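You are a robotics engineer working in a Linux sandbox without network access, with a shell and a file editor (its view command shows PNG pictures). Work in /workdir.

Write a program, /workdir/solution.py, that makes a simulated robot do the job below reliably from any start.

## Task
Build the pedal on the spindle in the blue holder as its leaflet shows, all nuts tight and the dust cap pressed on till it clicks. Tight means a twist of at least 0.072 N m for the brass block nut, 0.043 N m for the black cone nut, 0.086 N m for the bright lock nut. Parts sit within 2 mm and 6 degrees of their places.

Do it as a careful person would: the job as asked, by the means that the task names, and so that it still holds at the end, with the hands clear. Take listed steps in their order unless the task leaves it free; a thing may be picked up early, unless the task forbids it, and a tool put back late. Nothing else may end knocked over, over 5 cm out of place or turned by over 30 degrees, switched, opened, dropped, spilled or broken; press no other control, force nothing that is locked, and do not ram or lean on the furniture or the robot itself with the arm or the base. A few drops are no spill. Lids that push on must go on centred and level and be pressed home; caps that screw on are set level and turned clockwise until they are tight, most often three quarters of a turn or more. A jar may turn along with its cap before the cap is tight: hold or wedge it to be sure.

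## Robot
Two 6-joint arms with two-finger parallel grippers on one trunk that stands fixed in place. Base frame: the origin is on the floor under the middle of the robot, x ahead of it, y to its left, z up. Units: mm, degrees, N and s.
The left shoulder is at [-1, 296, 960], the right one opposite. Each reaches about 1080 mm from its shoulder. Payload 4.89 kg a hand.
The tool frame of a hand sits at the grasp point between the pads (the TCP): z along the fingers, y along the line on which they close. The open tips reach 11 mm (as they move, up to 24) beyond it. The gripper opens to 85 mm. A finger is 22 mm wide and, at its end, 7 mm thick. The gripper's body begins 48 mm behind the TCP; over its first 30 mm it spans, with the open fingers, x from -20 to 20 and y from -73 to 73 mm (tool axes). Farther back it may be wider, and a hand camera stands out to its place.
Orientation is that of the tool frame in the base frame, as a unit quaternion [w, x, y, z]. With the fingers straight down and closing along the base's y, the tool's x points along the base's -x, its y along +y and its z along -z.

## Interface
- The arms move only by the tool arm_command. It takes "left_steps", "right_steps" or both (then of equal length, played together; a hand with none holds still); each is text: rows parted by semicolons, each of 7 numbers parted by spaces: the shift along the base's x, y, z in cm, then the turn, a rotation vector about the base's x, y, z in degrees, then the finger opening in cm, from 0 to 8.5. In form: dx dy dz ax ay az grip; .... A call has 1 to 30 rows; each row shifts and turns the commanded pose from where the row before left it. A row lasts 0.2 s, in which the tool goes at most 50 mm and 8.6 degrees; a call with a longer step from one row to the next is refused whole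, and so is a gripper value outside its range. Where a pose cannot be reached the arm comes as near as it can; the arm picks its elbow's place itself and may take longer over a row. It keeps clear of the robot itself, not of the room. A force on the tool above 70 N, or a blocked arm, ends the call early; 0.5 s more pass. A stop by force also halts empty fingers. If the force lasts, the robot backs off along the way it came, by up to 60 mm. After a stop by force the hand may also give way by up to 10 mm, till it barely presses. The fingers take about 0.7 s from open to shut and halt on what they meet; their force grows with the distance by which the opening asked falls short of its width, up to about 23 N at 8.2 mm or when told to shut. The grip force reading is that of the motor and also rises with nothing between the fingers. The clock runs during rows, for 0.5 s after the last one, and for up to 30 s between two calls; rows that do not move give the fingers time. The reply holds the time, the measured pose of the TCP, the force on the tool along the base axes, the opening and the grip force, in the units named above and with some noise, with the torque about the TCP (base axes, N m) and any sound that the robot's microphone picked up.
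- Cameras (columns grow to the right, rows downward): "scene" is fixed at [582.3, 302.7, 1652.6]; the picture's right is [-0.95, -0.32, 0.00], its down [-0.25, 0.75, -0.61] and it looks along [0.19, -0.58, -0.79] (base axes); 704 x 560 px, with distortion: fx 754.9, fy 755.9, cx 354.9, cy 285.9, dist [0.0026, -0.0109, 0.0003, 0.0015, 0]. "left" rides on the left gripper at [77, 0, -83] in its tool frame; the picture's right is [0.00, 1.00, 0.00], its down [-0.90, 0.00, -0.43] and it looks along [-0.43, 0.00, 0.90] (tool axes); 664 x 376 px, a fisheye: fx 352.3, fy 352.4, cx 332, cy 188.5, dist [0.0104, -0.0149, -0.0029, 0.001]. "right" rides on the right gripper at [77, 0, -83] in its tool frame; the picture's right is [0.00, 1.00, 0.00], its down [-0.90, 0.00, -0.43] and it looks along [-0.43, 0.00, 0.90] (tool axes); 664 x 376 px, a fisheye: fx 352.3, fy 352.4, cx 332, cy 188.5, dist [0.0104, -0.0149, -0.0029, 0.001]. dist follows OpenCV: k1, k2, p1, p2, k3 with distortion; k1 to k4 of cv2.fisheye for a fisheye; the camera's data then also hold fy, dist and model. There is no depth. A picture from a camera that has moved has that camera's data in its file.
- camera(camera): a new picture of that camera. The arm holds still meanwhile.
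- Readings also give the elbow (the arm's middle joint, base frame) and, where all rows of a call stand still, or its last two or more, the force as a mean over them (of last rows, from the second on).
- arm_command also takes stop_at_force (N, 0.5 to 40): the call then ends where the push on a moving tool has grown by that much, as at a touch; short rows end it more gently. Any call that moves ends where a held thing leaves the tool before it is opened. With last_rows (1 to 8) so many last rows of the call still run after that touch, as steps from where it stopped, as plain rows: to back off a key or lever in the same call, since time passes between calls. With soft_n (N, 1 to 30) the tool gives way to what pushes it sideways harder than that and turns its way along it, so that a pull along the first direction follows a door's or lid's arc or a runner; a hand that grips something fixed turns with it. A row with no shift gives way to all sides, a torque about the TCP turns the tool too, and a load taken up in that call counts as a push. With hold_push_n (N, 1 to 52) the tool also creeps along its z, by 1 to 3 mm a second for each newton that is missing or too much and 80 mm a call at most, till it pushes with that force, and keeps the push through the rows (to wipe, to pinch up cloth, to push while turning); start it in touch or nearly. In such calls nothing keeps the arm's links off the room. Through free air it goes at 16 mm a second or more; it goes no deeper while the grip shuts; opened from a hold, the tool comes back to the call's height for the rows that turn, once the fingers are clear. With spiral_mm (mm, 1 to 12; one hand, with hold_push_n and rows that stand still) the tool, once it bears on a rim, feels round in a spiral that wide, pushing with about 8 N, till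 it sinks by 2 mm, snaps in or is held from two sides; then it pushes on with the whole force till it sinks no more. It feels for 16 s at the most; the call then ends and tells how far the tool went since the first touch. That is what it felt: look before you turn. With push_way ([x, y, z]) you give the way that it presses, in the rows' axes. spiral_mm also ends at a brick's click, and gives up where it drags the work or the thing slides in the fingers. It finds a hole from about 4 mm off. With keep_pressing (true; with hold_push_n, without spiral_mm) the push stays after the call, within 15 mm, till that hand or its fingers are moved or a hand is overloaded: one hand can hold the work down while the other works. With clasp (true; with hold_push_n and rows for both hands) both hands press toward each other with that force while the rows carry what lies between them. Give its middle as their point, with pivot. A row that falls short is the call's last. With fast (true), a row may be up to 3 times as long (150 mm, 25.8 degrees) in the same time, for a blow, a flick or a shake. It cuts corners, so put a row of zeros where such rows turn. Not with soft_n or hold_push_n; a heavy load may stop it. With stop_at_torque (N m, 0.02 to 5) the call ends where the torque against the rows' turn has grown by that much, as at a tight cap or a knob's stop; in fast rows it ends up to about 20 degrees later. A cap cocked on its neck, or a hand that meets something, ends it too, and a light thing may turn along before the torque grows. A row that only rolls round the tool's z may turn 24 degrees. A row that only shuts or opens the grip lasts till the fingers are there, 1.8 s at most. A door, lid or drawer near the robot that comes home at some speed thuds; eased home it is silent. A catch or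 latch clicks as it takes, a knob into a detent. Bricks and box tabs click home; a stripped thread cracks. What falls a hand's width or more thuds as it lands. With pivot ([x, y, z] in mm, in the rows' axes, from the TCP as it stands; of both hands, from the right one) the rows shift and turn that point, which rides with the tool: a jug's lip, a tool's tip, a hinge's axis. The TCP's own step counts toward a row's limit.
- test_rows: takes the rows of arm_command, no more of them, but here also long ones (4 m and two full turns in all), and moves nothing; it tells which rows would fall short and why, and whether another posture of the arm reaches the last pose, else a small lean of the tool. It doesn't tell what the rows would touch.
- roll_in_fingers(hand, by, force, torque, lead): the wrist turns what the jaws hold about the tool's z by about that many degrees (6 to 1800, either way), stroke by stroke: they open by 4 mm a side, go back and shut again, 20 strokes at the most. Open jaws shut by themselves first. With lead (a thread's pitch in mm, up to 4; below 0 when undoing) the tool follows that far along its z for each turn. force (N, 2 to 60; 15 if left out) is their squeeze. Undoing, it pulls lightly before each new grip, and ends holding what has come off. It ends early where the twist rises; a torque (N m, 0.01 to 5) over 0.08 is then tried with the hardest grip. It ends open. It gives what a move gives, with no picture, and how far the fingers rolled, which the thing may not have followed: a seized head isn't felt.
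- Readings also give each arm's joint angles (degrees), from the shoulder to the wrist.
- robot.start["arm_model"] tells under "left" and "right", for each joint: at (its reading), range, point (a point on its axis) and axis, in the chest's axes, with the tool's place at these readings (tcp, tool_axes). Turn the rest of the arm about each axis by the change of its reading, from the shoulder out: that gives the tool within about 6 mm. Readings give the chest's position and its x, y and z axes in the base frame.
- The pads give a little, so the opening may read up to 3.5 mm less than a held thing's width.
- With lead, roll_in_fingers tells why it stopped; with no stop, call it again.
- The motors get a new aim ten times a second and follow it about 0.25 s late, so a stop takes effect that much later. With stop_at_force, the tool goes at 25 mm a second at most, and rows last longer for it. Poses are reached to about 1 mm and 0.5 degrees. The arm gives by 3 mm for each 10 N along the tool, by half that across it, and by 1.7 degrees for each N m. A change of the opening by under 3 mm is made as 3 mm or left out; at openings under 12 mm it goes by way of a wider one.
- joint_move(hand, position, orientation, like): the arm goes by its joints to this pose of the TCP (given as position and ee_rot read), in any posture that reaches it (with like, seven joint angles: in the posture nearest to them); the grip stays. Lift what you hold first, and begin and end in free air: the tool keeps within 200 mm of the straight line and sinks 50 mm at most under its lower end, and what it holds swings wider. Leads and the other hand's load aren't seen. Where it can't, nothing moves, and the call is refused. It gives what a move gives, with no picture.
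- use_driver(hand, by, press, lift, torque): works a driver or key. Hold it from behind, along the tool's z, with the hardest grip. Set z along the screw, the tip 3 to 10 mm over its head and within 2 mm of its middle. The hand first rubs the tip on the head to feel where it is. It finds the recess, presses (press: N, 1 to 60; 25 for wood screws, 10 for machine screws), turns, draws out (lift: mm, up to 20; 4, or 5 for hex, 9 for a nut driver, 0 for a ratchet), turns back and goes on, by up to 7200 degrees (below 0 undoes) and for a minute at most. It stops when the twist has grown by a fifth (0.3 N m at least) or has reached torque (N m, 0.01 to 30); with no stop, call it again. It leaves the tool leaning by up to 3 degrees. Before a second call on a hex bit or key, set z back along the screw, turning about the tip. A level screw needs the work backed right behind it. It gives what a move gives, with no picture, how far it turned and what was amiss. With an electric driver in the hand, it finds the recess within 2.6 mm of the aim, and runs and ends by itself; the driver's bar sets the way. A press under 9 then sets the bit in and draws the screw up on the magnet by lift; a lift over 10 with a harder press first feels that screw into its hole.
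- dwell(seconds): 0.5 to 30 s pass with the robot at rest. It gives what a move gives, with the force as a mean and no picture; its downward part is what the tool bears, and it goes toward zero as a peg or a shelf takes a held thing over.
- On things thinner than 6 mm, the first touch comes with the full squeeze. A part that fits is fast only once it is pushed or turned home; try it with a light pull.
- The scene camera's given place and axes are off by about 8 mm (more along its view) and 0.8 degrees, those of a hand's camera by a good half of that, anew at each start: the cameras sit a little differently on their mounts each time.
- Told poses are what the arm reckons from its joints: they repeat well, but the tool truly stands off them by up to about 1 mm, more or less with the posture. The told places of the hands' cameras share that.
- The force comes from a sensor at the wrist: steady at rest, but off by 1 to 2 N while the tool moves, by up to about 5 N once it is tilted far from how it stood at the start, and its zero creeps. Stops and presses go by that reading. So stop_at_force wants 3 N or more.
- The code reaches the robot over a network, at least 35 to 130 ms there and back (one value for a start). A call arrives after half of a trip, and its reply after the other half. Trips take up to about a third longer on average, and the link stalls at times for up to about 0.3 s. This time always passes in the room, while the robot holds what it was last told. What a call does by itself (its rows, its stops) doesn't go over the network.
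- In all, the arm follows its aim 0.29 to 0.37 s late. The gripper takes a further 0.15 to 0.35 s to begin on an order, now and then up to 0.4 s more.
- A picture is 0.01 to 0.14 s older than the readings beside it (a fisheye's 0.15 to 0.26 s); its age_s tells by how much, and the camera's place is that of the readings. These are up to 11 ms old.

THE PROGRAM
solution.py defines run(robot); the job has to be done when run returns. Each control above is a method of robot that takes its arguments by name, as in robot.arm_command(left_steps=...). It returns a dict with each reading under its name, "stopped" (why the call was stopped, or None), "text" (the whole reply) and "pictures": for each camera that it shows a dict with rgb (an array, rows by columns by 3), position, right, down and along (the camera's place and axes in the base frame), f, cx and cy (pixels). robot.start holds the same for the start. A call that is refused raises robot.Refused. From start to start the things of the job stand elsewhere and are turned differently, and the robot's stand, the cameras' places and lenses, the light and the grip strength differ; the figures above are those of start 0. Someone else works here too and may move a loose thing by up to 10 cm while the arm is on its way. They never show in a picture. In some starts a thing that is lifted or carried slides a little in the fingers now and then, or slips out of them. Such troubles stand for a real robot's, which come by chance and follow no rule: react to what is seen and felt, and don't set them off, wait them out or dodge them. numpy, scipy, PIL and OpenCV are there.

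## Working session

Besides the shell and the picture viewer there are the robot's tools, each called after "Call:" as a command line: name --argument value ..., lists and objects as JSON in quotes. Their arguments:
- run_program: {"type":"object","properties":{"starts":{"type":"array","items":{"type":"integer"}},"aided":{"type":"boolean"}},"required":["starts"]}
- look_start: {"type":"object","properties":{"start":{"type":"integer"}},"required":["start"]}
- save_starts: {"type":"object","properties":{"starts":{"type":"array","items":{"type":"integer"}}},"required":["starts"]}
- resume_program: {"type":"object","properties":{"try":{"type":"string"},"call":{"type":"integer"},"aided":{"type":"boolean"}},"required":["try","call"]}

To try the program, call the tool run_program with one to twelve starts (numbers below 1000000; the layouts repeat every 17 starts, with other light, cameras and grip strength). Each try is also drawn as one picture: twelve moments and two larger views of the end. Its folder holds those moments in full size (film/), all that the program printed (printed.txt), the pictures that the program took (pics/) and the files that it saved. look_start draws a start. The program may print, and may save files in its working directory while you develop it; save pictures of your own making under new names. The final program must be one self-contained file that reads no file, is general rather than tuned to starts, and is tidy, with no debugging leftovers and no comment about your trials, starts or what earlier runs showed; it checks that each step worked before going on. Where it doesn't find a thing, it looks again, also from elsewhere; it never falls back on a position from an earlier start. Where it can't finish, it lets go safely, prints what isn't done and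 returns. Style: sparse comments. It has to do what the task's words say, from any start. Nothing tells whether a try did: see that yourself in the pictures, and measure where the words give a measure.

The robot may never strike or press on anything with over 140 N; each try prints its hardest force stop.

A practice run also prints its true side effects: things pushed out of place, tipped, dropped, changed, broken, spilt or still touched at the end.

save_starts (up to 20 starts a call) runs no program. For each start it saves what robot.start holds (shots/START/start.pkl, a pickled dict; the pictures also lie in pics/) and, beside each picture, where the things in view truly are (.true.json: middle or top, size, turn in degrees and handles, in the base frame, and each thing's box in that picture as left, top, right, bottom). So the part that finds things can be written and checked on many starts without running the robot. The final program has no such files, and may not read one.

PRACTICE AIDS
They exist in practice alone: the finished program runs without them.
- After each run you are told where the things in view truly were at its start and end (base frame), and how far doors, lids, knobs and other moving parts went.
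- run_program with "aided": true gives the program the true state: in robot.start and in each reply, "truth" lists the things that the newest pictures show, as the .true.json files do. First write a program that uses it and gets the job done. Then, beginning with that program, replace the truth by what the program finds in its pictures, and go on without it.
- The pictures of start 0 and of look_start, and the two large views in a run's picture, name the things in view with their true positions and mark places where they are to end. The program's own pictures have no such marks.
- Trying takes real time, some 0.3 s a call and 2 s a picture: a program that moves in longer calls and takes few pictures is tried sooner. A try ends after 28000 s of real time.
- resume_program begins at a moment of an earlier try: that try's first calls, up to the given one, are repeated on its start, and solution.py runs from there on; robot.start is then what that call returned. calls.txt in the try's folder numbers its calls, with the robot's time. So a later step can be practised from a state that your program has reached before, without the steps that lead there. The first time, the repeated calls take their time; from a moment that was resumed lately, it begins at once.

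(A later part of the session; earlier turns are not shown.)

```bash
         Step('tread block', 5, bolt=1), Step('tread block', 5, bolt=-1), Step('end plate', 86.9, bolt=0),
         Step('brass nut', 89.6, bolt=1, twist=0.072, run=6), Step('brass nut', 89.6, bolt=-1, twist=0.072, run=6),
         Step('upper cup', 114.8, probe=(15.5, 125.8)), Step('ball cage', 121.4, probe=(12.2, 125.8)),
         Step('cone nut', 125, twist=0.043, run=6), Step('washer', 134, probe=(12.2, 136)),
         Step('lock nut', 136, twist=0.086, run=4), Step('dust cap', 124)]
PITCH = 1.0
SEARCH = [0.8 * ring * (rz(360 * k / count) @ X) for ring, count in ((1, 6), (2, 10), (3, 14)) for k in range(count)]


class Builder(Handler):
    def part(self, name, fitted=False):
        return next(p for p in self.world.parts if p.name == name and p.fitted == fitted)

    def pedal(self, skip=()):
        return [(p.shape, p.T) for p in self.world.parts if p.fitted and p.shape not in skip]

    def target(self, step):
        """Where a step's part comes to rest on its rod, and the rod: its shape, pose and top."""
        if step.bolt is None:
            base, rod = self.world.holder, SPINDLE_TIP
        else:
            base, rod = self.part('frame', True).T, {-1: BOLTS[0], 0: BOTH_BOLTS, 1: BOLTS[1]}[step.bolt]
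        return base @ pose([BOLT * (step.bolt or 0), 0, step.height + step.run]), rod, base, base[2, 3] + rod.bounds[1, 2]

    def way_down(self, part, hold, width, seat, top):
        """How to bring a held part down a rod from height top: (cost, the part's pose at its seat, drop left), or None."""
        world, options = self.world, []
        P = world.points([part])
        P = P[norm(P - seat[:3, 3]) < 330]
        above = world.table + SPINDLE_TOP + 10 - seat[2, 3]
        for spin in range(0, 360, 15) if part.shape in ROUND + NUTS else (0, 180):
            T = seat @ pose(R=rz(spin)) @ inv(hold)
            room = world.room(np.array([T, shifted(T, Z * (above + 10)), self.sighting(T, above), shifted(T, -40 * T[:3, 2])])).min()
            if room >= 0:
                options.append((abs(wrap(hand_yaw(T) - 90)) / 90 + max(0, 20 - room) / 10, spin, T))
        best = None
        for cost, spin, T in sorted(options, key=lambda option: option[0]):
            if best and cost > best[0]:
                break
            drop = np.inf
            for rise in np.r_[np.arange(above, 13, -6), 13, 11, 9:-1:-1]:
                if min(world.clearance(shifted(T, Z * rise), w, P) for w in (width, width + 7)) < 1:
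                    break
                drop = rise
            if drop <= min(13, max(top - seat[2, 3] - 3, 0)) and (best is None or cost + drop / 4 < best[0]):
                if world.clearance(stretch(shifted(T, Z * drop), -T[:3, 2], 40), width + 7, P, floor=1) >= 1:
                    best = cost + drop / 4, seat @ pose(R=rz(spin)), drop
        return best

    @staticmethod
    def sighting(T, rise):
        """The hand above T and to one side, so that its camera sees the rod beside the held part."""
        return shifted(T, rise * Z + 28 * unit(np.cross(T[:3, 1], Z)))

    def sight(self, seat, rod, base):
        """Looks at the held part and the rod's tip in one picture; returns the seat as seen from here."""
        world, shape = self.world, self.held.shape
        self.travel(self.sighting(seat @ inv(self.hold), world.table + SPINDLE_TOP + 10 - seat[2, 3]))
        view = self.look()
        Q = self.measure_hold(view)
        others = [(shape, Q)] + self.pedal([FRAME]) + [(SPINDLE, world.holder)] * (rod is not SPINDLE_TIP)
        T, score = fit(rod, base, [view], upright_freedom(0.7, 0, 0.7 * (rod is BOTH_BOLTS)), 1.0, rounds=1, others=others)
        offset = (T @ inv(base) @ seat - seat)[:3, 3]
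        print('  rod', offset[:2], round(score, 2))  #dbg
        show('hand', view, [(shape, Q), (rod, T)], place(Q, shape.middle * .6) - 10 * np.cross(view.tool[:3, 1], Z), 110 if shape in TALL or shape is PLATE else 75)  #dbg
        return shifted(seat, offset / 2) if score > 0.4 and norm(offset) < 1.6 else seat

    def lower(self, seat, top, drop, width):
        """Brings the held part down its rod, feeling round where it catches; returns how far above its seat it ends."""
        arm, world, shape = self.arm, self.world, self.held.shape
        offset, end = np.zeros(3), seat[2, 3] + drop
        catches = [top, end + 3] + [world.table + SHOULDER] * (shape in (CAGE, LOWER_CUP, UPPER_CUP)) + [top - 19.5] * (shape is BLOCK)
        at = lambda z, d=0, yaw=0: shifted(seat, Z * (z - seat[2, 3]) + offset + d) @ pose(R=rz(yaw)) @ inv(self.hold)
        height = lambda: (arm.T @ self.hold)[2, 3]

        def descend(to, d=0, yaw=0):
            heights = [height()]
            while heights[-1] > to:
                slow = any(-3.5 < heights[-1] - z < 6 for z in catches)
                heights.append(max(heights[-1] - (1.2 if slow else 4), to))
            stopped = arm.follow(np.array([arm.T] + [at(z, d, yaw) for z in heights[1:] or heights]), stop_at_force=3.5)
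            self.check_grip()
            return not stopped

        arm.line(at(world.table + SPINDLE_TOP + 10))
        for to in (top + 7, top + 2.5, end - 2):
            if not descend(to):
                break
        for _ in range(4):
            print('  lower', (height() - world.table).round(1), 'end', round(end - world.table, 1), (arm.p - at(height())[:3, 3])[:2], arm.force)  #dbg
            stuck = height()
            if stuck < end + 1.4:
                break
            on_tip = stuck > top - 3
            for number, d in enumerate([0 * X] + SEARCH[:width if on_tip else 16]):
                yaw = (0, 2.5, -2.5)[number % 3] * (shape is BLOCK and not on_tip)
                arm.line(at(stuck + 2.8, d, yaw))
                descend(max(stuck - 3.5, end - 2), d, yaw)
                if height() < max(stuck - 2.4, end + 1.2):
                    print('   found', number, d[:2], round(height() - stuck, 1))  #dbg
                    offset, seat = offset + d, seat @ pose(R=rz(yaw))
                    break
                stuck = max(stuck, height())
            else:
                break
            descend(end - 2)
        return height() - seat[2, 3]

    def put_on(self, part, step, attempt):
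        """Brings a part onto its rod and lets it go there."""
        arm = self.arm
        seat, rod, base, top = self.target(step)
        onward = lambda hold, width: self.way_down(part, hold, width, seat, top)
        if self.held and attempt % 3 == 2:
            self.set_down()
        if not self.held:
            self.fetch(part, onward)
        plan = onward(self.hold, self.grasp.width)
        if plan is None:
            self.set_down()
            raise Failed('the %s lay badly in the fingers' % part.name)
        _, seat, drop = plan
        seat = self.sight(seat, rod, base)
        left = self.lower(seat, top, drop, 30 if attempt else 16)
        show('down', self.look(), [(part.shape, arm.T @ self.hold)])  #dbg
        if left > drop + 1.5 and (seat[2, 3] + left > top - 12 or not step.probe):
            raise Failed('the %s did not go down its rod' % part.name)
        self.let_go(seat if step.probe else shifted(seat, Z * (left if step.twist else 0)))
        part.fitted = True
        if step.probe:
            self.press_home(part, *step.probe)
        arm.shift(-40 * arm.T[:3, 2], step=12)

    def press_home(self, part, opening, top):
        """Feels with the fingertips astride the spindle how high a ring lies, and rubs it in if it hangs."""
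        arm = self.arm
        yaw = hand_yaw(arm.T)
        seated = pose(self.world.holder[:3, 3]) @ Grasp(opening, top, 0, yaw, self.grasp.pitch, 0).G
        arm.shift(Z * (part.shape.size[2] + 7), step=6)
        arm.line(shifted(seated, Z * max(arm.p[2] - seated[2, 3], 7)), step=6)
        arm.fingers(opening)
        for radius in (0.9, 1.3, 1.6, 1.3, None):
            arm.line(shifted(seated, -4 * Z), step=1.2, stop_at_force=3)
            high = arm.p[2] - seated[2, 3]
            print('  probe', part.name, round(high, 1), arm.force)  #dbg
            if high < 1.7 or radius is None:
                break
            ring = [shifted(seated, Z * (high - 0.8) + radius * (rz(a) @ X)) for a in range(0, 720, 45)]
            arm.follow(np.array([arm.T] + ring + [shifted(seated, Z * (high + 2.5))]))
        arm.shift(6 * Z, step=6)
        arm.fingers(self.grasp.width + 7)
        if high >= 1.7:
            raise Hopeless('the %s does not go home' % part.name)

    def review(self, part):
        """Looks at the pedal from two sides: whether a part is in its place, and how the loose frame stands now."""
        frame = self.part('frame', True)
        views = self.views_of(place(frame.T, [0, 0, 75]) if part.shape in TALL[:3] else place(frame.T, [0, 0, 95]), 2, 30)
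        others = [(p.shape, p.T) for p in self.world.parts if p.fitted and p is not part] + [(SPINDLE, self.world.holder)]
        ways = upright_freedom(0.8, 1.2, 2 * (part.shape not in ROUND))
        T, score = fit(part.shape, part.T, views, ways, fineness(part.shape), others=others)
        print('  seat', part.name, T[:3, 3] - part.T[:3, 3], wrap(bearing(T[:, 0]) - bearing(part.T[:, 0])).round(1), round(score, 2))  #dbg
        for view in views: show('seat', view, [(part.shape, T)])  #dbg
        if score < 0.3 or abs(T[2, 3] - part.T[2, 3]) > 2.5:
            return False
        carried = [p for p in self.world.parts if p.fitted and p.shape in (FRAME, BLOCK, PLATE, BRASS_NUT)]
        plates = [p for p in carried if p.shape is PLATE]
        mark = plates[0] if plates else frame
        others = [(p.shape, p.T) for p in self.world.parts if p.fitted and p is not mark] + [(SPINDLE, self.world.holder)]
        T, score = fit(BOTH_BOLTS, frame.T, views, upright_freedom(1, 0, 1.5), 1.2, others=self.pedal([FRAME]) + [(SPINDLE, self.world.holder)])
        print('  frame', (T - frame.T)[:2, 3], wrap(bearing(T[:, 0]) - bearing(frame.T[:, 0])).round(1), round(score, 2), (T - self.world.holder)[:2, 3])  #dbg
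        if score > 0.4 and norm((T - self.world.holder)[:2, 3]) < 3.5:
            move = T @ inv(frame.T)
            for p in carried:
                p.T = move @ p.T
        return True

    def grip_nut(self, nut, look):
        """Brings the upright hand onto a nut's flats, with the wrist wound back for a long turn."""
        arm, world = self.arm, self.world
        flats, P = RING_HOLDS[nut.shape][0], world.points([nut])
        P = P[norm(P - nut.middle) < 120]
        level = nut.T[2, 3] + max(nut.shape.size[2] - 5, 2) + pad_tip(flats)
        hand = lambda yaw, rise=0: pose([*nut.T[:2, 3], level + rise], hand_rot(yaw))
        clear = lambda poses: world.clearance(np.array(poses), flats + 7, P, floor=1.5) >= 1.5
        first = arm.kin.solve(hand(0))[0][0] + 168
        yaws = first - (first - bearing(nut.T[:, 0])) % 60 - np.array([0, 60, 120])
        yaw = next((yaw for yaw in yaws if clear([hand(yaw)])), yaws[0])
        rise = next((r for r in (0, 9, 18, 27) if (r > 10 or not look) and clear([hand(a, r) for a in range(0, 180, 15)])), 36)
        if norm((arm.p - nut.middle)[:2]) > 4 or arm.T[2, 2] > -0.999:
            arm.fingers(flats + 7)
            self.travel(hand(yaw, rise))
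        else:
            if rise:
                arm.shift(Z * (level + rise - arm.p[2]), step=12, grip=flats + 5)
            arm.fingers(flats + 7)
            arm.spin(yaw - (arm.joints[0] - arm.joints[-1]) + wrap(arm.joints[0] - arm.joints[-1] - hand_yaw(arm.aim)))
        if look:
            view = self.look()
            others = [(p.shape, p.T) for p in world.parts if p.fitted and p is not nut and p.shape is not FRAME]
            starts = [nut.T @ pose(R=rz(a)) for a in (0, 20, -20)]
            ways = upright_freedom(0.8, 0.8 * (nut.shape is not BRASS_NUT), 4)
            ways = freedom([0.8 * view.tool[:3, 1], Z if nut.shape is not BRASS_NUT else 0.8 * view.tool[:3, 0]], [4 * Z])
            T, score = max((fit(nut.shape, T, [view], ways, 1.0, others=others) for T in starts), key=lambda found: found[1])
            print('   nut', (T - nut.T)[:3, 3], wrap(bearing(T[:, 0]) - bearing(nut.T[:, 0]), 60).round(1), round(score, 2))  #dbg
            show('nut', view, [(nut.shape, T)])  #dbg
            if score > 0.35 and norm((T - nut.T)[:3, 3]) < 4:
                level, nut.T = level + T[2, 3] - nut.T[2, 3], T
                yaw += wrap(bearing(T[:, 0]) - yaw, 60)
                yaw -= 60 * (yaw > first + 2)
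        if rise:
            arm.line(hand(yaw, 7), step=5, stop_at_force=5)
        arm.line(hand(yaw), step=1.8, stop_at_force=4)
        arm.feel()
        zero = arm.moment[2]
        arm.fingers(flats - 9)
        if not flats - 1.5 < arm.width < flats * 1.16 + 1.5:
            arm.fingers(flats + 5)
            raise Failed('the fingers did not get the ' + nut.name)
        return zero

    def tighten(self, nut, step):
        """Runs a nut down in long turns until it stops, and twists it there until the fingers feel it tight."""
        arm, flats = self.arm, RING_HOLDS[nut.shape][0]
        floor = self.target(step)[0][2, 3] - step.run
        look, stops = True, 0
        for stroke in range(int(step.run / PITCH * 1.5) + 22):
            zero = self.grip_nut(nut, look)
            before, z0 = arm.joints[-1], arm.p[2]
            if stops and look:
                twist = self.wrench(zero, step.twist)
                if twist > 1.15 * step.twist:
                    break
            stopped = arm.spin(arm.joints[-1] - 166, 22 if stroke else 12, hold_push_n=3, stop_at_torque=0.05)
            arm.aim, turned = arm.T, arm.joints[-1] - before
            nut.T = pose(nut.T[:3, 3] - Z * min(PITCH * turned / 360, nut.T[2, 3] - floor + 5), rz(-turned) @ nut.T[:3, :3])
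            print('  stroke', stroke, 'z', round(nut.T[2, 3] - self.world.table, 1), 'dz', round(arm.p[2] - z0, 1), round(turned), bool(stopped), arm.width, arm.force, zero, arm.moment[2])  #dbg
            stops += bool(stopped)
            look = bool(stopped) or stroke % 3 == 0
            arm.fingers(flats + 5)
            if stops > 4:
                raise Hopeless('the %s does not get tight' % nut.name)
        else:
            raise Hopeless('the %s does not get tight' % nut.name)
        arm.fingers(flats + 5)
        arm.shift(36 * Z, step=12)

    def wrench(self, zero, needed):
        """Turns on in small steps, to well above the twist needed if the fingers can; returns the most that was felt."""
        twists = [0.0]
        for _ in range(10):
            self.arm.spin(-2.5)
            self.arm.feel()
            twists.append(self.arm.moment[2] - zero)
            if twists[-1] > 1.5 * needed or twists[-1] < max(twists) - 0.015 and max(twists) > needed:
                break
        print('  twist', np.round(twists[1:], 2), self.arm.width)  #dbg
        return max(twists)

    def press_cap(self, cap):
        arm = self.arm
        arm.fingers(0)
        T = pose(cap.T[:3, 3] + Z * (CAP.size[2] + pad_tip(0)), hand_rot(90))
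        self.travel(shifted(T, 20 * Z))
        ok = self.close_in(shifted(T, -8 * Z), Z, 28, 3)
        print('  touch', ok, arm.p - T[:3, 3])  #dbg
        for force in (10, 20, 30, 40, 50):
            arm.rows(np.zeros((10, 3)), hold_push_n=force)
            print('  press', force, arm.p - T[:3, 3], arm.force)  #dbg
        arm.aim = arm.T
        arm.shift(40 * Z, step=10)

    def do(self, step):
        part = self.part(step.name)
        for attempt in range(9):
            try:
                if not part.fitted:
                    self.put_on(part, step, attempt)
                if step.twist:
                    self.tighten(part, step)
                if part.shape is CAP:
                    self.press_cap(part)
                if step.probe or self.review(part):
                    return
                print('  NOT SEEN IN PLACE')  #dbg
                return  #dbg
            except Failed as trouble:
                print('Trying again:', trouble)
                self.withdraw()
        raise Hopeless('the %s could not be fitted' % step.name)


E
cat > x3.py <<'E'
NAMES='seal cage cup frame barrel block1 block2 plate nut1 nut2 cup2 cage2 cone washer lock cap'.split()
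def run(robot):
    robot=Counted(robot,limit=int(ARGS[3]) if len(ARGS)>3 else 2500); first,last=ARGS[:2]
    if first=='start':
        w=Builder(robot); w.survey(); save(w,'survey'); first='survey'
    else:
        w=restore(robot,glob.glob('/workdir/runs/%s*/ck_%s.pkl'%(ARGS[2],first))[0]); w.__class__=Builder
        for p in w.world.parts: p.__dict__.setdefault('doubtful',False); p.__dict__.setdefault('checked',False)
    names=['survey']+NAMES
    for n,step in list(zip(NAMES,STEPS))[names.index(first):names.index(last)]:
        print('==',n); w.do(step); save(w,n)
E
python - <<'E'
s=open('/workdir/dev/dbg.py').read()
s=s.replace("                s.last = out\n","                s.last = out\n                odd = [l for l in out['text'].splitlines() if not l.startswith(('left', 'right', 'chest', 'clock')) and 'changed by as much' not in l and 'grew' not in l and 'torque' not in l]\n                if odd: print('  !!', s.n, odd)\n")
s=s.replace("print('CK', name, 'call', w.robot.n)","print('CK', name, 'call', w.robot.n, getattr(w.robot, 'last', {}).get('clock'))")
s=s.replace("    def __getattr__(s, k):\n","    last = {}\n    def __getattr__(s, k):\n")
open('/workdir/dev/dbg.py','w').write(s)
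E
python mk.py x3.py nut2 cap 022_start0 700; python -m pyflakes ../solution.py 2>/dev/null | head; cat ../runs/022_start0/ck_nut2.n; echo; sed -n 770,772p ../runs/022_start0/calls.txt; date
```

```text
771
770 1215.1 s arm_command
771 1216.6 s arm_command
772 1218.5 s arm_command
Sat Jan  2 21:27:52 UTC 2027
```

```bash
cd /workdir && wc -l dev/p*_*.py && cat dev/x3.py dev/mk.py
```

```text
  102 dev/p0_head.py
  130 dev/p1_arm.py
  132 dev/p2_cam.py
  262 dev/p3_shapes.py
   54 dev/p4_kit.py
  102 dev/p5_scene.py
  179 dev/p6_loose.py
   86 dev/p7_world.py
  252 dev/p90_look.py
  235 dev/p91_hand.py
  305 dev/p92_job.py
 1839 total
NAMES='seal cage cup frame barrel block1 block2 plate nut1 nut2 cup2 cage2 cone washer lock cap'.split()
def run(robot):
    robot=Counted(robot,limit=int(ARGS[3]) if len(ARGS)>3 else 2500); first,last=ARGS[:2]
    if first=='start':
        w=Builder(robot); w.survey(); save(w,'survey'); first='survey'
    else:
        w=restore(robot,glob.glob('/workdir/runs/%s*/ck_%s.pkl'%(ARGS[2],first))[0]); w.__class__=Builder
        for p in w.world.parts: p.__dict__.setdefault('doubtful',False); p.__dict__.setdefault('checked',False)
    names=['survey']+NAMES
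    for n,step in list(zip(NAMES,STEPS))[names.index(first):names.index(last)]:
        print('==',n); w.do(step); save(w,n)
import glob,sys
src=''.join(open(f).read() for f in sorted(glob.glob('/workdir/dev/p[0-9]*_*.py')))
if len(sys.argv)>1:
    src=src.replace('def run(robot)','def final_run(robot)')+'\n'+open('/workdir/dev/dbg.py').read()+'\nARGS=%r\n'%sys.argv[2:]+open('/workdir/dev/'+sys.argv[1]).read()
else:
    src=''.join(l for l in src.splitlines(True) if not l.rstrip().endswith('#dbg'))
compile(src,'s','exec'); open('/workdir/solution.py','w').write(src.rstrip()+'\n')
```

```bash
cd /workdir && cat dev/p92_job.py
```

```text
# ---------------------------------------------------------------- building

class Step:
    """A part's way to its place: over the spindle's foot or the frame's underside, down a rod."""

    def __init__(self, name, height, bolt=None, probe=None, twist=None, run=0.0):
        self.name, self.height, self.bolt = name, height, bolt
        self.probe = probe  # finger opening and height at which the fingertips meet the seated part
        self.twist, self.run = twist, run  # a nut's tightness, and how far above its place its thread begins


STEPS = [Step('dust seal', 29.4, probe=(15.5, 33.4)), Step('ball cage', 33.2, probe=(12.2, 36.8)),
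         Step('lower cup', 33.3, probe=(15.5, 39.4)), Step('frame', 33.4), Step('barrel', 39.6),
         Step('tread block', 5, bolt=1), Step('tread block', 5, bolt=-1), Step('end plate', 86.9, bolt=0),
         Step('brass nut', 89.6, bolt=1, twist=0.072, run=6), Step('brass nut', 89.6, bolt=-1, twist=0.072, run=6),
         Step('upper cup', 114.8, probe=(15.5, 125.8)), Step('ball cage', 121.4, probe=(12.2, 125.8)),
         Step('cone nut', 125, twist=0.043, run=6), Step('washer', 134, probe=(12.2, 136)),
         Step('lock nut', 136, twist=0.086, run=4), Step('dust cap', 124)]
PITCH = 1.0
SEARCH = [0.8 * ring * (rz(360 * k / count) @ X) for ring, count in ((1, 6), (2, 10), (3, 14)) for k in range(count)]


class Builder(Handler):
    def part(self, name, fitted=False):
        return next(p for p in self.world.parts if p.name == name and p.fitted == fitted)

    def pedal(self, skip=()):
        return [(p.shape, p.T) for p in self.world.parts if p.fitted and p.shape not in skip]

    def target(self, step):
        """Where a step's part comes to rest on its rod, and the rod: its shape, pose and top."""
        if step.bolt is None:
            base, rod = self.world.holder, SPINDLE_TIP
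        else:
            base, rod = self.part('frame', True).T, {-1: BOLTS[0], 0: BOTH_BOLTS, 1: BOLTS[1]}[step.bolt]
        return base @ pose([BOLT * (step.bolt or 0), 0, step.height + step.run]), rod, base, base[2, 3] + rod.bounds[1, 2]

    def way_down(self, part, hold, width, seat, top):
        """How to bring a held part down a rod from height top: (cost, the part's pose at its seat, drop left), or None."""
        world, options = self.world, []
        P = world.points([part])
        P = P[norm(P - seat[:3, 3]) < 330]
        above = world.table + SPINDLE_TOP + 10 - seat[2, 3]
        for spin in range(0, 360, 15) if part.shape in ROUND + NUTS else (0, 180):
            T = seat @ pose(R=rz(spin)) @ inv(hold)
            room = world.room(np.array([T, shifted(T, Z * (above + 10)), self.sighting(T, above), shifted(T, -40 * T[:3, 2])])).min()
            if room >= 0:
                options.append((abs(wrap(hand_yaw(T) - 90)) / 90 + max(0, 20 - room) / 10, spin, T))
        best = None
        for cost, spin, T in sorted(options, key=lambda option: option[0]):
            if best and cost > best[0]:
                break
            drop = np.inf
            for rise in np.r_[np.arange(above, 13, -6), 13, 11, 9:-1:-1]:
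                if min(world.clearance(shifted(T, Z * rise), w, P) for w in (width, width + 7)) < 1:
                    break
                drop = rise
            if drop <= min(13, max(top - seat[2, 3] - 3, 0)) and (best is None or cost + drop / 4 < best[0]):
                if world.clearance(stretch(shifted(T, Z * drop), -T[:3, 2], 40), width + 7, P, floor=1) >= 1:
                    best = cost + drop / 4, seat @ pose(R=rz(spin)), drop
        return best

    @staticmethod
    def sighting(T, rise):
        """The hand above T and to one side, so that its camera sees the rod beside the held part."""
        return shifted(T, rise * Z + 28 * unit(np.cross(T[:3, 1], Z)))

    def sight(self, seat, rod, base):
        """Looks at the held part and the rod's tip in one picture; returns the seat as seen from here."""
        world, shape = self.world, self.held.shape
        self.travel(self.sighting(seat @ inv(self.hold), world.table + SPINDLE_TOP + 10 - seat[2, 3]))
        view = self.look()
        Q = self.measure_hold(view)
        others = [(shape, Q)] + self.pedal([FRAME]) + [(SPINDLE, world.holder)] * (rod is not SPINDLE_TIP)
        T, score = fit(rod, base, [view], upright_freedom(0.7, 0, 0.7 * (rod is BOTH_BOLTS)), 1.0, rounds=1, others=others)
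        offset = (T @ inv(base) @ seat - seat)[:3, 3]
        print('  rod', offset[:2], round(score, 2))  #dbg
        show('hand', view, [(shape, Q), (rod, T)], place(Q, shape.middle * .6) - 10 * np.cross(view.tool[:3, 1], Z), 110 if shape in TALL or shape is PLATE else 75)  #dbg
        return shifted(seat, offset / 2) if score > 0.4 and norm(offset) < 1.6 else seat

    def lower(self, seat, top, drop, width):
        """Brings the held part down its rod, feeling round where it catches; returns how far above its seat it ends."""
        arm, world, shape = self.arm, self.world, self.held.shape
        offset, end = np.zeros(3), seat[2, 3] + drop
        catches = [top, end + 3] + [world.table + SHOULDER] * (shape in (CAGE, LOWER_CUP, UPPER_CUP)) + [top - 19.5] * (shape is BLOCK)
        at = lambda z, d=0, yaw=0: shifted(seat, Z * (z - seat[2, 3]) + offset + d) @ pose(R=rz(yaw)) @ inv(self.hold)
        height = lambda: (arm.T @ self.hold)[2, 3]

        def descend(to, d=0, yaw=0):
            heights = [height()]
            while heights[-1] > to:
                slow = any(-3.5 < heights[-1] - z < 6 for z in catches)
                heights.append(max(heights[-1] - (1.2 if slow else 4), to))
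            stopped = arm.follow(np.array([arm.T] + [at(z, d, yaw) for z in heights[1:] or heights]), stop_at_force=3.5)
            self.check_grip()
            return not stopped

        arm.line(at(world.table + SPINDLE_TOP + 10))
        for to in (top + 7, top + 2.5, end - 2):
            if not descend(to):
                break
        for _ in range(4):
            print('  lower', (height() - world.table).round(1), 'end', round(end - world.table, 1), (arm.p - at(height())[:3, 3])[:2], arm.force)  #dbg
            stuck = height()
            if stuck < end + 1.4:
                break
            on_tip = stuck > top - 3
            for number, d in enumerate([0 * X] + SEARCH[:width if on_tip else 16]):
                yaw = (0, 2.5, -2.5)[number % 3] * (shape is BLOCK and not on_tip)
                arm.line(at(stuck + 2.8, d, yaw))
                descend(max(stuck - 3.5, end - 2), d, yaw)
                if height() < max(stuck - 2.4, end + 1.2):
                    print('   found', number, d[:2], round(height() - stuck, 1))  #dbg
                    offset, seat = offset + d, seat @ pose(R=rz(yaw))
                    break
                stuck = max(stuck, height())
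            else:
                break
            descend(end - 2)
        return height() - seat[2, 3]

    def put_on(self, part, step, attempt):
        """Brings a part onto its rod and lets it go there."""
        arm = self.arm
        seat, rod, base, top = self.target(step)
        onward = lambda hold, width: self.way_down(part, hold, width, seat, top)
        if self.held and attempt % 3 == 2:
            self.set_down()
        if not self.held:
            self.fetch(part, onward)
        plan = onward(self.hold, self.grasp.width)
        if plan is None:
            self.set_down()
            raise Failed('the %s lay badly in the fingers' % part.name)
        _, seat, drop = plan
        seat = self.sight(seat, rod, base)
        left = self.lower(seat, top, drop, 30 if attempt else 16)
        show('down', self.look(), [(part.shape, arm.T @ self.hold)])  #dbg
        if left > drop + 1.5 and (seat[2, 3] + left > top - 12 or not step.probe):
            raise Failed('the %s did not go down its rod' % part.name)
        self.let_go(seat if step.probe else shifted(seat, Z * (left if step.twist else 0)))
        part.fitted = True
        if step.probe:
            self.press_home(part, *step.probe)
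        arm.shift(-40 * arm.T[:3, 2], step=12)

    def press_home(self, part, opening, top):
        """Feels with the fingertips astride the spindle how high a ring lies, and rubs it in if it hangs."""
        arm = self.arm
        yaw = hand_yaw(arm.T)
        seated = pose(self.world.holder[:3, 3]) @ Grasp(opening, top, 0, yaw, self.grasp.pitch, 0).G
        arm.shift(Z * (part.shape.size[2] + 7), step=6)
        arm.line(shifted(seated, Z * max(arm.p[2] - seated[2, 3], 7)), step=6)
        arm.fingers(opening)
        for radius in (0.9, 1.3, 1.6, 1.3, None):
            arm.line(shifted(seated, -4 * Z), step=1.2, stop_at_force=3)
            high = arm.p[2] - seated[2, 3]
            print('  probe', part.name, round(high, 1), arm.force)  #dbg
            if high < 1.7 or radius is None:
                break
            ring = [shifted(seated, Z * (high - 0.8) + radius * (rz(a) @ X)) for a in range(0, 720, 45)]
            arm.follow(np.array([arm.T] + ring + [shifted(seated, Z * (high + 2.5))]))
        arm.shift(6 * Z, step=6)
        arm.fingers(self.grasp.width + 7)
        if high >= 1.7:
            raise Hopeless('the %s does not go home' % part.name)

    def review(self, part):
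        """Looks at the pedal from two sides: whether a part is in its place, and how the loose frame stands now."""
        frame = self.part('frame', True)
        views = self.views_of(place(frame.T, [0, 0, 75]) if part.shape in TALL[:3] else place(frame.T, [0, 0, 95]), 2, 30)
        others = [(p.shape, p.T) for p in self.world.parts if p.fitted and p is not part] + [(SPINDLE, self.world.holder)]
        ways = upright_freedom(0.8, 1.2, 2 * (part.shape not in ROUND))
        T, score = fit(part.shape, part.T, views, ways, fineness(part.shape), others=others)
        print('  seat', part.name, T[:3, 3] - part.T[:3, 3], wrap(bearing(T[:, 0]) - bearing(part.T[:, 0])).round(1), round(score, 2))  #dbg
        for view in views: show('seat', view, [(part.shape, T)])  #dbg
        if score < 0.3 or abs(T[2, 3] - part.T[2, 3]) > 2.5:
            return False
        carried = [p for p in self.world.parts if p.fitted and p.shape in (FRAME, BLOCK, PLATE, BRASS_NUT)]
        plates = [p for p in carried if p.shape is PLATE]
        mark = plates[0] if plates else frame
        others = [(p.shape, p.T) for p in self.world.parts if p.fitted and p is not mark] + [(SPINDLE, self.world.holder)]
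        T, score = fit(BOTH_BOLTS, frame.T, views, upright_freedom(1, 0, 1.5), 1.2, others=self.pedal([FRAME]) + [(SPINDLE, self.world.holder)])
        print('  frame', (T - frame.T)[:2, 3], wrap(bearing(T[:, 0]) - bearing(frame.T[:, 0])).round(1), round(score, 2), (T - self.world.holder)[:2, 3])  #dbg
        if score > 0.4 and norm((T - self.world.holder)[:2, 3]) < 3.5:
            move = T @ inv(frame.T)
            for p in carried:
                p.T = move @ p.T
        return True

    def grip_nut(self, nut, look):
        """Brings the upright hand onto a nut's flats, with the wrist wound back for a long turn."""
        arm, world = self.arm, self.world
        flats, P = RING_HOLDS[nut.shape][0], world.points([nut])
        P = P[norm(P - nut.middle) < 120]
        level = nut.T[2, 3] + max(nut.shape.size[2] - 5, 2) + pad_tip(flats)
        hand = lambda yaw, rise=0: pose([*nut.T[:2, 3], level + rise], hand_rot(yaw))
        clear = lambda poses: world.clearance(np.array(poses), flats + 7, P, floor=1.5) >= 1.5
        first = arm.kin.solve(hand(0))[0][0] + 168
        yaws = first - (first - bearing(nut.T[:, 0])) % 60 - np.array([0, 60, 120])
        yaw = next((yaw for yaw in yaws if clear([hand(yaw)])), yaws[0])
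        rise = next((r for r in (0, 9, 18, 27) if (r > 10 or not look) and clear([hand(a, r) for a in range(0, 180, 15)])), 36)
        if norm((arm.p - nut.middle)[:2]) > 4 or arm.T[2, 2] > -0.999:
            arm.fingers(flats + 7)
            self.travel(hand(yaw, rise))
        else:
            if rise:
                arm.shift(Z * (level + rise - arm.p[2]), step=12, grip=flats + 5)
            arm.fingers(flats + 7)
            arm.spin(yaw - (arm.joints[0] - arm.joints[-1]) + wrap(arm.joints[0] - arm.joints[-1] - hand_yaw(arm.aim)))
        if look:
            view = self.look()
            others = [(p.shape, p.T) for p in world.parts if p.fitted and p is not nut and p.shape is not FRAME]
            starts = [nut.T @ pose(R=rz(a)) for a in (0, 20, -20)]
            ways = upright_freedom(0.8, 0.8 * (nut.shape is not BRASS_NUT), 4)
            ways = freedom([0.8 * view.tool[:3, 1], Z if nut.shape is not BRASS_NUT else 0.8 * view.tool[:3, 0]], [4 * Z])
            T, score = max((fit(nut.shape, T, [view], ways, 1.0, others=others) for T in starts), key=lambda found: found[1])
            print('   nut', (T - nut.T)[:3, 3], wrap(bearing(T[:, 0]) - bearing(nut.T[:, 0]), 60).round(1), round(score, 2))  #dbg
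            show('nut', view, [(nut.shape, T)])  #dbg
            if score > 0.35 and norm((T - nut.T)[:3, 3]) < 4:
                level, nut.T = level + T[2, 3] - nut.T[2, 3], T
                yaw += wrap(bearing(T[:, 0]) - yaw, 60)
                yaw -= 60 * (yaw > first + 2)
        if rise:
            arm.line(hand(yaw, 7), step=5, stop_at_force=5)
        arm.line(hand(yaw), step=1.8, stop_at_force=4)
        arm.feel()
        zero = arm.moment[2]
        arm.fingers(flats - 9)
        if not flats - 1.5 < arm.width < flats * 1.16 + 1.5:
            arm.fingers(flats + 5)
            raise Failed('the fingers did not get the ' + nut.name)
        return zero

    def tighten(self, nut, step):
        """Runs a nut down in long turns until it stops, and twists it there until the fingers feel it tight."""
        arm, flats = self.arm, RING_HOLDS[nut.shape][0]
        floor = self.target(step)[0][2, 3] - step.run
        look, stops = True, 0
        for stroke in range(int(step.run / PITCH * 1.5) + 22):
            zero = self.grip_nut(nut, look)
            before, z0 = arm.joints[-1], arm.p[2]
            if stops and look:
                twist = self.wrench(zero, step.twist)
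                if twist > 1.15 * step.twist:
                    break
            stopped = arm.spin(arm.joints[-1] - 166, 22 if stroke else 12, hold_push_n=3, stop_at_torque=0.05)
            arm.aim, turned = arm.T, arm.joints[-1] - before
            nut.T = pose(nut.T[:3, 3] - Z * min(PITCH * turned / 360, nut.T[2, 3] - floor + 5), rz(-turned) @ nut.T[:3, :3])
            print('  stroke', stroke, 'z', round(nut.T[2, 3] - self.world.table, 1), 'dz', round(arm.p[2] - z0, 1), round(turned), bool(stopped), arm.width, arm.force, zero, arm.moment[2])  #dbg
            stops += bool(stopped)
            look = bool(stopped) or stroke % 3 == 0
            arm.fingers(flats + 5)
            if stops > 4:
                raise Hopeless('the %s does not get tight' % nut.name)
        else:
            raise Hopeless('the %s does not get tight' % nut.name)
        arm.fingers(flats + 5)
        arm.shift(36 * Z, step=12)

    def wrench(self, zero, needed):
        """Turns on in small steps, to well above the twist needed if the fingers can; returns the most that was felt."""
        twists = [0.0]
        for _ in range(10):
            self.arm.spin(-2.5)
            self.arm.feel()
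            twists.append(self.arm.moment[2] - zero)
            if twists[-1] > 1.5 * needed or twists[-1] < max(twists) - 0.015 and max(twists) > needed:
                break
        print('  twist', np.round(twists[1:], 2), self.arm.width)  #dbg
        return max(twists)

    def press_cap(self, cap):
        arm = self.arm
        arm.fingers(0)
        T = pose(cap.T[:3, 3] + Z * (CAP.size[2] + pad_tip(0)), hand_rot(90))
        self.travel(shifted(T, 20 * Z))
        ok = self.close_in(shifted(T, -8 * Z), Z, 28, 3)
        print('  touch', ok, arm.p - T[:3, 3])  #dbg
        for force in (10, 20, 30, 40, 50):
            arm.rows(np.zeros((10, 3)), hold_push_n=force)
            print('  press', force, arm.p - T[:3, 3], arm.force)  #dbg
        arm.aim = arm.T
        arm.shift(40 * Z, step=10)

    def do(self, step):
        part = self.part(step.name)
        for attempt in range(9):
            try:
                if not part.fitted:
                    self.put_on(part, step, attempt)
                if step.twist:
                    self.tighten(part, step)
                if part.shape is CAP:
                    self.press_cap(part)
                if step.probe or self.review(part):
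                    return
                print('  NOT SEEN IN PLACE')  #dbg
                return  #dbg
            except Failed as trouble:
                print('Trying again:', trouble)
                self.withdraw()
        raise Hopeless('the %s could not be fitted' % step.name)
```

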